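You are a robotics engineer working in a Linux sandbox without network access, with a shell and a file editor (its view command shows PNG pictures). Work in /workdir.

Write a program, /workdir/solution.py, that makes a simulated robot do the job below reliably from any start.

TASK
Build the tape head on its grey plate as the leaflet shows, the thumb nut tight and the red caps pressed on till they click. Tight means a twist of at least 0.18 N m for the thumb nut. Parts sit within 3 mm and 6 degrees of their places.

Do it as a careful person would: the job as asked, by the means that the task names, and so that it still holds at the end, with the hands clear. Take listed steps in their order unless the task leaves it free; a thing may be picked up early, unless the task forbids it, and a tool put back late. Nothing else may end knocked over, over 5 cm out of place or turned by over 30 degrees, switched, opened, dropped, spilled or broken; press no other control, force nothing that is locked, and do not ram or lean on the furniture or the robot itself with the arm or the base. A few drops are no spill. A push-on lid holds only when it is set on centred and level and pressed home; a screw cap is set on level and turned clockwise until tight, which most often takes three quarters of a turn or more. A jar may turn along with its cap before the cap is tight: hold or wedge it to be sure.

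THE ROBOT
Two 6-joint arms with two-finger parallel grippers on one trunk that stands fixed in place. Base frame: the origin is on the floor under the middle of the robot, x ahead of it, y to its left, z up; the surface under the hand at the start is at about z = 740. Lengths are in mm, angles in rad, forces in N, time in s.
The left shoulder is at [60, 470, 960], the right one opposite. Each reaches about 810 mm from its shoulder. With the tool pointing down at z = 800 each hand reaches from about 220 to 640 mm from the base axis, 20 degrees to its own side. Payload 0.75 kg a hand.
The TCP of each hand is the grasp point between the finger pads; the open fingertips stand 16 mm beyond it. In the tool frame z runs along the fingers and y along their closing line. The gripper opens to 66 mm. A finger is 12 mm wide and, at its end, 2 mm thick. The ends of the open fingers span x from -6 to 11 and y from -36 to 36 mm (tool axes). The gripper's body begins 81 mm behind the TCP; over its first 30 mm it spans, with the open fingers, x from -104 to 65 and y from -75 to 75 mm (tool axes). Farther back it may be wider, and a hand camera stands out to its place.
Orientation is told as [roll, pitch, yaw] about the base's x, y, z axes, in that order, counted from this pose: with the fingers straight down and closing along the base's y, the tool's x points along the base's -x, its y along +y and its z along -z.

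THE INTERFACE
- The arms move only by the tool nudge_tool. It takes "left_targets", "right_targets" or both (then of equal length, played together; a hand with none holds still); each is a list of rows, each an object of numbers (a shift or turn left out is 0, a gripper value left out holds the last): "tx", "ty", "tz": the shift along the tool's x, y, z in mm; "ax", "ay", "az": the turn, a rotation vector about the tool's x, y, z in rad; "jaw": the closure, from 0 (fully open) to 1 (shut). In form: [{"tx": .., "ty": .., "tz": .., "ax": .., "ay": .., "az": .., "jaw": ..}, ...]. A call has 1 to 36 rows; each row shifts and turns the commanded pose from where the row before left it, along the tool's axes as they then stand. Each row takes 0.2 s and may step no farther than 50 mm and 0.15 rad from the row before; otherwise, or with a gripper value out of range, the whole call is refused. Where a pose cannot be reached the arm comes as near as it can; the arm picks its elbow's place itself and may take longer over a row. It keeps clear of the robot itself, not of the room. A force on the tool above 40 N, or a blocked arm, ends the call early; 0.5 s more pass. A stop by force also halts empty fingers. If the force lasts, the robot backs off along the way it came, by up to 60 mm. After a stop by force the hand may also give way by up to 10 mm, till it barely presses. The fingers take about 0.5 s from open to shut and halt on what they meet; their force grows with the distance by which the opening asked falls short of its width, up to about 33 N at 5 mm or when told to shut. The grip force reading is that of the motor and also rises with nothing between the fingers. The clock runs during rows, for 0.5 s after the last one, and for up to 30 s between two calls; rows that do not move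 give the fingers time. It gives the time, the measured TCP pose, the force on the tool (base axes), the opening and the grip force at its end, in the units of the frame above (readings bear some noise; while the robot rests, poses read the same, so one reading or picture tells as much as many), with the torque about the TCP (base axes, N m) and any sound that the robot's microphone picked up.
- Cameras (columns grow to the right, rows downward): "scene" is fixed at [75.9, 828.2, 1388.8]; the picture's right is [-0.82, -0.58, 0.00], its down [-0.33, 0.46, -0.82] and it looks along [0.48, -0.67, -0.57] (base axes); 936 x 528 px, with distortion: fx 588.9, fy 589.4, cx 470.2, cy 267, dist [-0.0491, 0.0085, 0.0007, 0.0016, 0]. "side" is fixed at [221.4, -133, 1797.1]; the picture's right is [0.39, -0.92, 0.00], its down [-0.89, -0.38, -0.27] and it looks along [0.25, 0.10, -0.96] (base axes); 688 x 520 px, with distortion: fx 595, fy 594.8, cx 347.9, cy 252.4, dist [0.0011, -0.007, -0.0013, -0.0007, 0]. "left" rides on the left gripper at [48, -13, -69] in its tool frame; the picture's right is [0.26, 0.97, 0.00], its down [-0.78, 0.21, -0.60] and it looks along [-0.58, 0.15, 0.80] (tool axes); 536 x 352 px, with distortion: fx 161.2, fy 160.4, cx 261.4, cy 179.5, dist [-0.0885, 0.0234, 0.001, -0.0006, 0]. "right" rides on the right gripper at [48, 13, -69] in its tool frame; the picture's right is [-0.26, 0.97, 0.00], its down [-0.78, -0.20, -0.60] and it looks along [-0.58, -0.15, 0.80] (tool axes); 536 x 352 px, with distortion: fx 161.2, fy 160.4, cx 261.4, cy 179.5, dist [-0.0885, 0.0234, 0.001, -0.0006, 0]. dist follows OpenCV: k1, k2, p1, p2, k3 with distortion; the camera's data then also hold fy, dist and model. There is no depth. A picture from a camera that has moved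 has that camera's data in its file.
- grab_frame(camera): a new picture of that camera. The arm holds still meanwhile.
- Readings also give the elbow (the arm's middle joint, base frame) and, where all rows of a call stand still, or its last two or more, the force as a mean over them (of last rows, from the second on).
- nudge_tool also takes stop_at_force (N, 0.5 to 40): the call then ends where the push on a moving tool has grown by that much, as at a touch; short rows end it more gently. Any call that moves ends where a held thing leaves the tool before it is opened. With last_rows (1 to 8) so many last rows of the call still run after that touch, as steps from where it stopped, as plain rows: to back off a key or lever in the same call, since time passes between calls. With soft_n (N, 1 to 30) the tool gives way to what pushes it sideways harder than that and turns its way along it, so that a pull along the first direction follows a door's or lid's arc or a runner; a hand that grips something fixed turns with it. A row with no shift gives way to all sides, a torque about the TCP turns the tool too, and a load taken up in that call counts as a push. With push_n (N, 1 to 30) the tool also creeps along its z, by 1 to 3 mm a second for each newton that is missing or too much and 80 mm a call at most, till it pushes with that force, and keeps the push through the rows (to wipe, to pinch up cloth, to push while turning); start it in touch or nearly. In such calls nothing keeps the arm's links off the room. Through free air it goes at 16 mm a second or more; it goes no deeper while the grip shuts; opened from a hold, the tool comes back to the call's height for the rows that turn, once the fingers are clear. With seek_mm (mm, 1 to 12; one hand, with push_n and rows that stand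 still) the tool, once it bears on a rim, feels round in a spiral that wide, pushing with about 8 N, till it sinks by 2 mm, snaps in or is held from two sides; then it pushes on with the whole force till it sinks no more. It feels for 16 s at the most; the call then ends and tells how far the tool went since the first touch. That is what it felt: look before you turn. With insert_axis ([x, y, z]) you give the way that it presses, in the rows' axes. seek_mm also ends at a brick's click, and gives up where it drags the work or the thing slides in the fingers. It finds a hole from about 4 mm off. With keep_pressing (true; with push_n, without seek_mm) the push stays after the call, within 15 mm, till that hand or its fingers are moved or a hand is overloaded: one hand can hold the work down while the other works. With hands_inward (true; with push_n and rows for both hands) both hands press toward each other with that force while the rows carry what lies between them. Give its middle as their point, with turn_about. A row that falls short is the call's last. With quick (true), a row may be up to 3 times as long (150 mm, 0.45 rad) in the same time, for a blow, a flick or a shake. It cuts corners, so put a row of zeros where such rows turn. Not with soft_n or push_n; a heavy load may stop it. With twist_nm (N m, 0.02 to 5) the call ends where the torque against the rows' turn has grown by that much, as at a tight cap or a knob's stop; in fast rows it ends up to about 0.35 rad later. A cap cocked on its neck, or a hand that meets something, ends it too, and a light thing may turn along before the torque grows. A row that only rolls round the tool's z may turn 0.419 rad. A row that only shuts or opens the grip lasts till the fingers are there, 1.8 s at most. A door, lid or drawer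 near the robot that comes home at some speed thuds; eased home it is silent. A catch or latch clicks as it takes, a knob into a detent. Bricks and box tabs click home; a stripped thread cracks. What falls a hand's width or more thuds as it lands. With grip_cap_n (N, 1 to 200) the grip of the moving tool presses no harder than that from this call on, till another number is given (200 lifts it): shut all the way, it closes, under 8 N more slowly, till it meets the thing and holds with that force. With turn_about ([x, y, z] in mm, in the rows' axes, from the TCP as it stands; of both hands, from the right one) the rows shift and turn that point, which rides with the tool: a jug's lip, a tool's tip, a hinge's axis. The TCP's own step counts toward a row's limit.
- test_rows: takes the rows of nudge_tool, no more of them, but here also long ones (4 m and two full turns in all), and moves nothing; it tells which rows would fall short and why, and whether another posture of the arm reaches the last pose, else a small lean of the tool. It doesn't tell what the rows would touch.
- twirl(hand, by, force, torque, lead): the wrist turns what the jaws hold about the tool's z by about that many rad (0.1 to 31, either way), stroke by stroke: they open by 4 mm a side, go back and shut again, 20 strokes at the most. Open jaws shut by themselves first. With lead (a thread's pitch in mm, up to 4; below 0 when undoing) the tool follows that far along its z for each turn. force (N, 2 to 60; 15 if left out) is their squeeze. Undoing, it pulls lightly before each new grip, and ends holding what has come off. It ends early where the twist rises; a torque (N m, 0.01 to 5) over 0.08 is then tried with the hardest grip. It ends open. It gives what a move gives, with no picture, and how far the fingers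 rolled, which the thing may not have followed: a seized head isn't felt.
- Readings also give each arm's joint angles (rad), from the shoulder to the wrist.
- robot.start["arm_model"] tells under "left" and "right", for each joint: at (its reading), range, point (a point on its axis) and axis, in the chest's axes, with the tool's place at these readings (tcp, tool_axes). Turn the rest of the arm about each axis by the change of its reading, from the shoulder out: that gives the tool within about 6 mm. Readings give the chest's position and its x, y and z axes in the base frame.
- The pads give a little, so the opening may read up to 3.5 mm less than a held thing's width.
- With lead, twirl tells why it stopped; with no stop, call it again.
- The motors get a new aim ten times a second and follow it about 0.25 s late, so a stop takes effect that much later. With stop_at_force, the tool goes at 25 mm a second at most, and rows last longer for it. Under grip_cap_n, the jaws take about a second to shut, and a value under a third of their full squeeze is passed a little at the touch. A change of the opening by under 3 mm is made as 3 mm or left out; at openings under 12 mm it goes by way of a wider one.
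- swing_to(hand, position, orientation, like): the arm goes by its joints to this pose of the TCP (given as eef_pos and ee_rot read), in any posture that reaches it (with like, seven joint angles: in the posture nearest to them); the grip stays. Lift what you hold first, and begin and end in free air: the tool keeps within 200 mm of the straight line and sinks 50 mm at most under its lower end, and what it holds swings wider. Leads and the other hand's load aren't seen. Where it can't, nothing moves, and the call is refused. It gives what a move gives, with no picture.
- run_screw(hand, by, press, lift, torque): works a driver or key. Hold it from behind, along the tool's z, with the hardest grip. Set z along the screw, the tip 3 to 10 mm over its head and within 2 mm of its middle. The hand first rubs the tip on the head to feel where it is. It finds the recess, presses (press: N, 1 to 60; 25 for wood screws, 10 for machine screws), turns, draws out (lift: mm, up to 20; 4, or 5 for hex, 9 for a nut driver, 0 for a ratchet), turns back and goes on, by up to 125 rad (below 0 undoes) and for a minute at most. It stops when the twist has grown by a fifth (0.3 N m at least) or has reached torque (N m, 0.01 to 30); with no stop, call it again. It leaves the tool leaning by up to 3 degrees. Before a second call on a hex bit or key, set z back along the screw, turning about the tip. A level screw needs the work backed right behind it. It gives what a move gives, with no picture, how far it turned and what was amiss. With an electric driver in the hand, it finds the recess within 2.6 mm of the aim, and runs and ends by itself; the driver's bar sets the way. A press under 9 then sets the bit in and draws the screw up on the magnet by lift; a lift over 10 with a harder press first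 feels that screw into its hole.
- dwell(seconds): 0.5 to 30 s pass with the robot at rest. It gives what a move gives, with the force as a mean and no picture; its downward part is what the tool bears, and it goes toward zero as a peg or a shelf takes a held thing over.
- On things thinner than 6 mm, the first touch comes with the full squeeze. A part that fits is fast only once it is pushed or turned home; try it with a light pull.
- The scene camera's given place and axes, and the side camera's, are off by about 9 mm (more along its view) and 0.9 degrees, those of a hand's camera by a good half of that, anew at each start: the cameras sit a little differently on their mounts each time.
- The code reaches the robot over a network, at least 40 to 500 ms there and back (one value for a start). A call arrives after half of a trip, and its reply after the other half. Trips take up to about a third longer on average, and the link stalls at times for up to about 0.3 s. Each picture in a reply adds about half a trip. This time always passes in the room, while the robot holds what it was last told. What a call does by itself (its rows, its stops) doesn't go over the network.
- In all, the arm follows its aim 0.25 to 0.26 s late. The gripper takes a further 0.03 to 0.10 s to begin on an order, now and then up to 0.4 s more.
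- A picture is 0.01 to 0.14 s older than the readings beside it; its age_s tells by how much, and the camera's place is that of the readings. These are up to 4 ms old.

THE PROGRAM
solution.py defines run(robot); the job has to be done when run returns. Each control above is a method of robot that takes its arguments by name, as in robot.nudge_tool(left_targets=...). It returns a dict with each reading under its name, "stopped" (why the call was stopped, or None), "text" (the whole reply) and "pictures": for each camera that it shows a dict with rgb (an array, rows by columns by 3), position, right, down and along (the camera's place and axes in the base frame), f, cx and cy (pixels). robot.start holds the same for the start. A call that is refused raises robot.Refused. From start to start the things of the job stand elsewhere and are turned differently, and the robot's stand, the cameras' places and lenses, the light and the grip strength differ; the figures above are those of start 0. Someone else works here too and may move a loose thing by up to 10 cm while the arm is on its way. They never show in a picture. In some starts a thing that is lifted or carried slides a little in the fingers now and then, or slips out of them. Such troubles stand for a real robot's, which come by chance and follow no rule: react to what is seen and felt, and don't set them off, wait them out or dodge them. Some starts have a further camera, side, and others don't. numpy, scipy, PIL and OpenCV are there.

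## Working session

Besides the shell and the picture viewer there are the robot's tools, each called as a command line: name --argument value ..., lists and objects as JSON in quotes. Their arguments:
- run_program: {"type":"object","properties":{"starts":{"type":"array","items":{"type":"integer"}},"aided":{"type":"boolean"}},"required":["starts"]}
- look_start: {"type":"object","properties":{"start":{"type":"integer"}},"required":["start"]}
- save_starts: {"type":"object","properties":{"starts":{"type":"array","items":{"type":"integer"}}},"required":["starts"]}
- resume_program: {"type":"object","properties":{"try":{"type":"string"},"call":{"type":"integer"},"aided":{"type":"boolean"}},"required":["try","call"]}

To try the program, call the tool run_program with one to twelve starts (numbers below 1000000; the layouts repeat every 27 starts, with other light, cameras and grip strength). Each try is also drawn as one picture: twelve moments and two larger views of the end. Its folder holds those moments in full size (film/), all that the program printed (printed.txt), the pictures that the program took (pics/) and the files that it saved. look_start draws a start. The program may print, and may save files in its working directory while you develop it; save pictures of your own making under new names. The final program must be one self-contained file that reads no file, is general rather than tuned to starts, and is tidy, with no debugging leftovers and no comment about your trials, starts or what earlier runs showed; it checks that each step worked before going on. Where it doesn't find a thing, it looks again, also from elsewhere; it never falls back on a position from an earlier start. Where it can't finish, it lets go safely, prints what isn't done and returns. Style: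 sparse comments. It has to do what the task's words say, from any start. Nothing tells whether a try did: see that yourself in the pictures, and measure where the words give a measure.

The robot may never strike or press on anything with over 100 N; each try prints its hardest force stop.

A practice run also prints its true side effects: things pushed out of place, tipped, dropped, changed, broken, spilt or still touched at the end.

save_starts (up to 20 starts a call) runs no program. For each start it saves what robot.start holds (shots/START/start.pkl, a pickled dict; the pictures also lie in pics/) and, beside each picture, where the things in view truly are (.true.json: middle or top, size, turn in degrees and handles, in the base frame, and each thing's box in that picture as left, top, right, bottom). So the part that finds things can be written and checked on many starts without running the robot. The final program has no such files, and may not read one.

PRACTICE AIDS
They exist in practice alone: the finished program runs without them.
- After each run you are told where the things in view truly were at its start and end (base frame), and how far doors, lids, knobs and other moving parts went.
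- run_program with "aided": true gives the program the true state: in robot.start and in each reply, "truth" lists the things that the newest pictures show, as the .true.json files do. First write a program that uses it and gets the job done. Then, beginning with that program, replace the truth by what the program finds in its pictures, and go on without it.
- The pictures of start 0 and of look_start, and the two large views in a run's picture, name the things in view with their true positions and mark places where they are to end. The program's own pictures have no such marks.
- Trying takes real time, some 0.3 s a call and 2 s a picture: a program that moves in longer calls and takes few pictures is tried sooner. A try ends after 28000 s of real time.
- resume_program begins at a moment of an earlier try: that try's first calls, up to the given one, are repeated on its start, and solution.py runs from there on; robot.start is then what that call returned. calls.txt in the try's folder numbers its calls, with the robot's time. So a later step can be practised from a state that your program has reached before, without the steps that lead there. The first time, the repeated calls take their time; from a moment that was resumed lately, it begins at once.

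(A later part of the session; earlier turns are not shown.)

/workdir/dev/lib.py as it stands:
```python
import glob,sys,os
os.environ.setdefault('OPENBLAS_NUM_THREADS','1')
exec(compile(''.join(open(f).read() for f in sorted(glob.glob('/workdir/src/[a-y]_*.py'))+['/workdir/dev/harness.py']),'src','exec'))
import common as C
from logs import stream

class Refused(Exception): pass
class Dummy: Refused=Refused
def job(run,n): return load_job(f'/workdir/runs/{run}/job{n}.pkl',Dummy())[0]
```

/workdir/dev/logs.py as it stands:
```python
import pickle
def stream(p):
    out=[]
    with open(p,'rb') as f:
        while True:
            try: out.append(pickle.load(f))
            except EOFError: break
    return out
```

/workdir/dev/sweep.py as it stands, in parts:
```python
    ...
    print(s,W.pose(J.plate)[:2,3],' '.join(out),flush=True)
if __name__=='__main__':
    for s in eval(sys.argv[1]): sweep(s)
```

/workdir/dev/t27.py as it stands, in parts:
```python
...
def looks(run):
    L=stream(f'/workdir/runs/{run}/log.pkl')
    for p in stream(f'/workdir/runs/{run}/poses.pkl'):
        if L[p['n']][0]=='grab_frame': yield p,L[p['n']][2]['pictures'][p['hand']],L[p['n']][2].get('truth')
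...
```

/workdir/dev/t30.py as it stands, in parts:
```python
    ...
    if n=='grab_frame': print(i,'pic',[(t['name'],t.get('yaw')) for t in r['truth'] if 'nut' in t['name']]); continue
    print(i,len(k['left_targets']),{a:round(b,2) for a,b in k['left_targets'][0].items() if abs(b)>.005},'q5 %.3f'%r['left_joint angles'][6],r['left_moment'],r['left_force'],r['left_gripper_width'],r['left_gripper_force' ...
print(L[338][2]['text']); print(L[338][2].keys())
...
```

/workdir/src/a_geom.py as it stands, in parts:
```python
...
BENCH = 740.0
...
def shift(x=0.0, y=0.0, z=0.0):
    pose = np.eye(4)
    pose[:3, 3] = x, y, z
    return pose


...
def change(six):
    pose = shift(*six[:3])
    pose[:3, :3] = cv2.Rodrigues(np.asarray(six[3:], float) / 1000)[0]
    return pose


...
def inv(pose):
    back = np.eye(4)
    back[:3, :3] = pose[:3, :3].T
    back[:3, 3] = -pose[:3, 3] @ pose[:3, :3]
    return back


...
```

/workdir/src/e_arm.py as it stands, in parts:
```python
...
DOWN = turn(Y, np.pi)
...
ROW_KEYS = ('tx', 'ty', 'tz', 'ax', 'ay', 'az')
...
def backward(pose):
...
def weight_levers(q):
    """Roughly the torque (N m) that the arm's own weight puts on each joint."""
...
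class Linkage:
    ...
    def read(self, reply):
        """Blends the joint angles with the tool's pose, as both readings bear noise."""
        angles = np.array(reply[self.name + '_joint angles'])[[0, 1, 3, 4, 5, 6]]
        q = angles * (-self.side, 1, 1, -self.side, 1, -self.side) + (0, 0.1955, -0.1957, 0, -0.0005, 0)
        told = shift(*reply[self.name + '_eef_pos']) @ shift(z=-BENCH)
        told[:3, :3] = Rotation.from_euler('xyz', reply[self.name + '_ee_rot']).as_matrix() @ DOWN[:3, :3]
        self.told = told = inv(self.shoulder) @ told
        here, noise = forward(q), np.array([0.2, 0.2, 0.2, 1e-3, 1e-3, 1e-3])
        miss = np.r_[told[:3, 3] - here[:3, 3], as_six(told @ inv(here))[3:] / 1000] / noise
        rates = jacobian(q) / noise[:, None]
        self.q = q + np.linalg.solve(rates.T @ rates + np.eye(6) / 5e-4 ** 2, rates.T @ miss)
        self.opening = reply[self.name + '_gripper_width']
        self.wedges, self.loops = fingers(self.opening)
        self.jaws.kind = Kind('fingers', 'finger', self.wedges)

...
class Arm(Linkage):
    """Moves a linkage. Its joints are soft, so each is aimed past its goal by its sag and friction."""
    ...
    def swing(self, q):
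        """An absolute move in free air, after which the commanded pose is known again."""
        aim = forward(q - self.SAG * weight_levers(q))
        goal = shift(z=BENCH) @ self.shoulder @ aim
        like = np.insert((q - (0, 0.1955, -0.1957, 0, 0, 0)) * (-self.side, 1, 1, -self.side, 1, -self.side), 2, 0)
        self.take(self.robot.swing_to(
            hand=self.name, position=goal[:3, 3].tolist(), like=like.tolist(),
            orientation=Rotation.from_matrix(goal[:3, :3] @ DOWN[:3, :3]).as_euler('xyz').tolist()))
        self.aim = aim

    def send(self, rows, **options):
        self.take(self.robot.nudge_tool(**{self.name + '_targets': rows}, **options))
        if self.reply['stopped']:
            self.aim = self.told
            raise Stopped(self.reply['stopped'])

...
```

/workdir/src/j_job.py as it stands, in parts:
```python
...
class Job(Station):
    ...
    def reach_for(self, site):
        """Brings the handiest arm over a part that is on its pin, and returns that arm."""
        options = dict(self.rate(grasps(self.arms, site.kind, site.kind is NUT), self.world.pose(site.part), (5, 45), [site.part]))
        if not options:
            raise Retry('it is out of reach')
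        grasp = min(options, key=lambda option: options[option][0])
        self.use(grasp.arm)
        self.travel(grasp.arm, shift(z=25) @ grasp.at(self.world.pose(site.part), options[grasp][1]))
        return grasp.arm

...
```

```bash
cd /workdir; awk '/<.*heard: snap/{f=1} f' runs/017_start67/debug.txt | grep -v 'try \|score\|ONPIN' | sed 's/ plate:.*//; s/np.float64//g' | cut -c1-200 | sed -n '5,62p'
```

```text
seated [-0.04 -0.04 -0.18  0.02 -0.15  0.  ] 47 0.95
CHECKPOINT 561 red cap t 914.5 874.0
PLAN red cap 1.7 left 0.45 False -1.0346116051262229 None -0.43625713207597755
564 look left [-0.15 -0.9   0.17 -1.49 -0.14  0.5 ]
567 look left [-0.06  0.01  0.48  0.42 -0.31  0.34]
   load [(35, (0.89)), (39, (0.94))]
575 look left [ 0.09  0.13 -0.05 -0.16 -0.24  0.31]
     held [ 0.73 -0.04  0.04 -0.09 -6.99 -0.01] w 16.2 [ 399.9  -101.57  764.67] [([449.0, 26.0, 810.0], 0), ([475.0, -284.0, 747.0], 0), ([403.0, -101.0, 766.0], 0)]
   load [(34, (0.89)), (36, (0.89))]
577 look left [-0.09  0.15 -0.14 -1.64  0.43  0.88]
     held [  0.85  -0.04  -0.02  -0.11 -10.14  -0.  ] w 16.2 [509.05  57.91 837.85] [([449.0, 26.0, 810.0], 0), ([475.0, -284.0, 747.0], 0), ([512.0, 58.0, 838.0], 1)]
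   load [(37, (0.94)), (38, (0.97))]
581 look left [-0.59 -0.1  -0.41 -0.04 -0.44 -0.78]
     held [  0.95  -0.03  -0.12  -0.04 -12.37   0.  ] w 16.2 [512.22  58.23 815.01] [([449.0, 26.0, 810.0], 0), ([475.0, -284.0, 747.0], 0), ([516.0, 58.0, 815.0], 2)]
aligned [-4.46 -5.55 -1.09]
69.0 [-7.02 -1.55 -5.16] [ 1.6 -3.2  7.5]
64 [-6.08 -4.6   0.17] [-15.7  12.7   5.9]
62.5 [-5.79 -6.1   0.93] [ 1.5 -3.6  8. ]
press 6 [518.56  43.19  90.97] [ 7.3 -7.7 16.5]
press 11 [518.64  42.56  89.85] [ 2.  -1.8 18. ]
press 16 [518.78  42.14  88.4 ] [ 6.6 -6.3 24.8]
press 21 [519.01  42.35  88.12] [ 6.1 -6.9 33.3]
596 look left [ 0.18  0.07  0.04 -0.05  0.61 -0.73]
seated [0. 0. 0. 0. 0. 0.] 51 0.00
FORGET red cap [523.69  49.79]
TROUBLE Retry('it is not seen in its place')
598 look left [-0.16  0.21  0.12  0.25  0.61  0.02]
PLAN red cap 2.4 right 0.7 False -0.37568355585706337 None 0.8423800351245615
602 look right [-0.24  0.51 -0.19 -3.61 -0.48  1.91] leaflet:32/1.00 wall:0/0.00 wiper:26/0.39 cap:50/0.88
605 look right [-0.14  0.15 -0.28 -1.03 -0.38  0.43] leaflet:20/1.00 wall:0/0.00 cap:46/0.79
   load [(20, (0.51)), (24, (0.82))]
613 look right [ 0.09  0.15 -0.13 -0.85  0.64 -0.59] leaflet:31/1.00 wiper:7/0.90 cap:25/0.56
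     held [ 2.82 -0.03  0.47  0.22 -0.23 -0.02] w 16.8 [ 474.06 -284.58  766.11] [([449.0, 26.0, 810.0], 0), ([474.0, -284.0, 768.0], 0), ([437.0, 52.0, 763.0], 90)]
   load [(21, (0.33)), (26, (0.65))]
615 look right [-0.12 -0.42 -0.21  2.59  0.07 -1.44]
     held [ 2.97 -0.06  0.41  0.36 -3.81 -0.02] w 16.8 [518.33  54.   836.61] [([449.0, 26.0, 810.0], 0), ([519.0, 52.0, 838.0], 0), ([437.0, 52.0, 763.0], 90)]
   load [(20, (0.28)), (26, (0.67))]
619 look right [ 0.13  0.02 -0.12  1.21 -0.33  0.44]
     held [ 2.97 -0.06  0.41  0.36 -3.81 -0.02] w 16.8 [523.69  48.52 819.05] [([449.0, 26.0, 810.0], 0), ([525.0, 46.0, 821.0], 0), ([437.0, 52.0, 763.0], 90)]
aligned [-0.14 -0.27  0.02]
69.0 [-0.03  0.86  1.61] [2.5 3.2 3.5]
64 [0.88 1.79 4.77] [-8.5 -9.2  4.4]
WIGGLE
64 [1.43 2.13 4.21] [4.3 6.  4.2]
BLOCKED
   load [(20, (0.33)), (28, (0.81))]
629 look right [-0.05  0.06 -0.25  0.78  0.42  0.08]
     held [ 3.09 -0.09  0.37  0.48 -6.72 -0.02] w 16.8 [522.57  50.84 821.18] [([449.0, 26.0, 810.0], 0), ([524.0, 48.0, 823.0], 0), ([437.0, 52.0, 763.0], 90)]
aligned [0.16 1.43 1.33]
69.0 [1.13 0.46 0.5 ] [-5.5 -5.   5.1]
64 [1.76 1.75 4.52] [-2.3 -2.2  5.2]
WIGGLE
64 [1.62 1.58 4.75] [-5.5 -7.2  5.9]
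BLOCKED
   load [(20, (0.38)), (29, (0.9))]
641 look right [ 0.18 -0.03  0.04  0.52  0.14 -0.38]
     held [ 3.19 -0.1   0.35  0.56 -9.76 -0.02] w 16.8 [523.45  48.91 817.76] [([449.0, 26.0, 810.0], 0), ([524.0, 47.0, 819.0], 1), ([437.0, 52.0, 763.0], 90)]
aligned [-0.91 -0.24  0.45]
```

```bash
cd /workdir/dev; cat > aims.py <<'E'
from lib import *
def told(r,h):
    t=shift(*r[h+'_eef_pos'])@shift(z=-BENCH); t[:3,:3]=Rotation.from_euler('xyz',r[h+'_ee_rot']).as_matrix()@DOWN[:3,:3]; return t
def aims(run):
    L=stream(f'/workdir/runs/{run}/log.pkl'); A={h:told(L[0][2],h) for h in('left','right')}
    for i,(n,k,r) in enumerate(L):
        if n=='swing_to':
            h=k['hand']; A[h]=told({h+'_eef_pos':k['position'],h+'_ee_rot':k['orientation']},h)
        elif n=='nudge_tool':
            h='left' if 'left_targets' in k else 'right'
            for row in k[h+'_targets']: A[h]=A[h]@change(np.array([row.get(x,0) for x in ROW_KEYS])*(1,1,1,1e3,1e3,1e3))
            if r['stopped']: A[h]=told(r,h)
        else: continue
        sh=inv(shift(60,470*(1 if h=='left' else -1),220))
        yield i,h,k,r,backward(sh@A[h]),backward(sh@told(r,h)),A[h],told(r,h)
if __name__=='__main__':
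    a,b=int(sys.argv[2]),int(sys.argv[3])
    for i,h,k,r,qa,qm,A,T in aims(sys.argv[1]):
        if a<=i<=b: print(i,h[0],len(k.get(h+'_targets',[])),'at',T[:3,3].round(1),'aim-at',(A[:3,3]-T[:3,3]).round(0),'dq',((qa-qm+Arm.SAG*weight_levers(qm))*1000).round(0),'F',r[h+'_force'],'q',qm.round(2) if i in(a,b) else '', 'SHORT' if 'out of reach' in r['text'] else '')
E
python3 aims.py 017_start67 562 592; python3 - <<'E'
from lib import *
J=job('017_start67',561)
for a in J.arms: print(a.trim*1000)
E
```

```text
562 l 10 at [ 410.8 -106.    67.7] aim-at [-18.   6.  -4.] dq [ -7. -47. 150. -48. -64.  85.] F [-12.1, 17.9, 1.9] q [-1.03  1.27  0.51  0.04  0.9  -0.03] 
563 l 1 at [ 410.9 -106.1   67.8] aim-at [-18.   6.  -4.] dq [ -7. -46. 147. -50. -61.  86.] F [-11.0, 17.1, 1.5] q  
565 l 9 at [ 411.5 -106.8   47.9] aim-at [-19.   5.   7.] dq [ -8. -69. 162. -61. -67. 100.] F [9.3, -15.6, -3.1] q  
566 l 7 at [ 410.3 -107.8   36. ] aim-at [-20.   3.  11.] dq [ -9. -72. 154. -69. -58. 103.] F [11.0, -18.8, -3.8] q  
568 l 6 at [ 408.  -107.9   32.7] aim-at [-20.   2.  15.] dq [-11. -71. 143. -64. -53.  96.] F [11.5, -20.5, -6.1] q  
569 l 5 at [ 407.5 -110.8   34.6] aim-at [-21.   2.  15.] dq [-12. -74. 149. -67. -53.  97.] F [12.4, -21.5, -6.0] q  
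570 l 6 at [ 406.3 -109.5   38. ] aim-at [-19.   2.  14.] dq [-10. -67. 133. -71. -46. 108.] F [13.7, -20.2, -5.5] q  
571 l 6 at [ 399.9 -102.9   21. ] aim-at [-22.   9.  -9.] dq [-10. -38. 149. -62. -56. 102.] F [-1.8, 2.9, 2.2] q  
572 l 2 at [ 401.7 -104.    30.2] aim-at [-15.   4.  14.] dq [ -5. -64. 131. -61. -50. 105.] F [8.9, -15.3, -5.4] q  
573 l 1 at [ 402.1 -103.8   30.6] aim-at [-15.   4.  13.] dq [ -4. -63. 131. -66. -51. 108.] F [3.3, -6.9, 0.4] q  
574 l 5 at [ 401.7 -103.1   48.8] aim-at [-16.   1.  19.] dq [ -7. -68. 122. -64. -45.  98.] F [0.0, 0.1, -6.7] q  
576 l 14 at [511.4  56.4 121.4] aim-at [-6. -4.  9.] dq [ -1.  -6.  17. -45.   4. 103.] F [11.3, -12.1, -3.8] q  
578 l 8 at [514.1  52.9 114.1] aim-at [-5. -3. -4.] dq [  2.  22.   7. -49.  -1. 109.] F [-10.0, 10.2, 0.5] q  
579 l 7 at [514.8  53.6 105.2] aim-at [-4. -3. -4.] dq [  3.  21.  11. -47.  -4. 103.] F [-10.3, 11.3, 0.9] q  
580 l 6 at [514.8  56.2  98. ] aim-at [-2. -3. -4.] dq [  4.  25.   3. -44.  -3. 102.] F [-10.3, 10.2, 1.5] q  
582 l 5 at [517.8  56.7  92.1] aim-at [-4. -3. -4.] dq [  1.  22.   9. -38.  -4.  98.] F [-9.5, 10.3, 1.2] q  
583 l 5 at [518.4  55.9  92.1] aim-at [-8. -9. -6.] dq [ -9.  23.  16. -43. -22.  95.] F [-11.7, 12.0, 6.2] q  
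584 l 5 at [525.4  52.8  95.5] aim-at [-8. -9. -5.] dq [ -7.  24.   8. -54. -12. 100.] F [-8.0, 9.0, 7.5] q  
585 l 3 at [521.   42.6 100. ] aim-at [-6. -2. -5.] dq [  1.  17.  19. -48.  -7. 100.] F [-11.6, 10.7, 1.1] q  
586 l 4 at [518.7  46.4  93. ] aim-at [ -4.   8. -14.] dq [ 14.  22.  37. -40.  -9. 102.] F [1.6, -3.2, 7.5] q  
587 l 4 at [519.6  43.7  93.3] aim-at [ 2.  4. -7.] dq [ 15.  24.  18. -33. -20.  97.] F [-15.7, 12.7, 5.9] q  
588 l 4 at [519.6  42.1  92.5] aim-at [ -2.   9. -15.] dq [ 18.  26.  33. -41.  -8. 105.] F [1.5, -3.6, 8.0] q  
589 l 2 at [519.7  41.9  92.1] aim-at [-15.   7. -29.] dq [  2.  41.  45. -53.   3. 103.] F [7.3, -7.7, 16.5] q  
590 l 2 at [519.7  41.1  91.1] aim-at [-19.  12. -40.] dq [  3.  52.  56. -57.   4. 103.] F [2.0, -1.8, 18.0] q  
591 l 2 at [520.   41.   89.7] aim-at [-23.  15. -51.] dq [  1.  65.  63. -54.   9.  95.] F [6.6, -6.3, 24.8] q  
592 l 2 at [520.2  41.   89.5] aim-at [-28.  19. -63.] dq [  1.  78.  78. -56.   1.  96.] F [6.1, -6.9, 33.3] q [-0.79  1.02  0.94  0.21  0.72 -0.5 ] 
[[ -5.68 -20.03  28.22 -17.02   1.54  69.77]
 [ -0.55  11.21  47.61 -12.04   7.43  75.6 ]]
[[ -6.13 -12.61  -7.62   4.28  -3.69  -0.44]
 [  0.55  13.76   8.45   9.36  -0.16   5.53]]
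```

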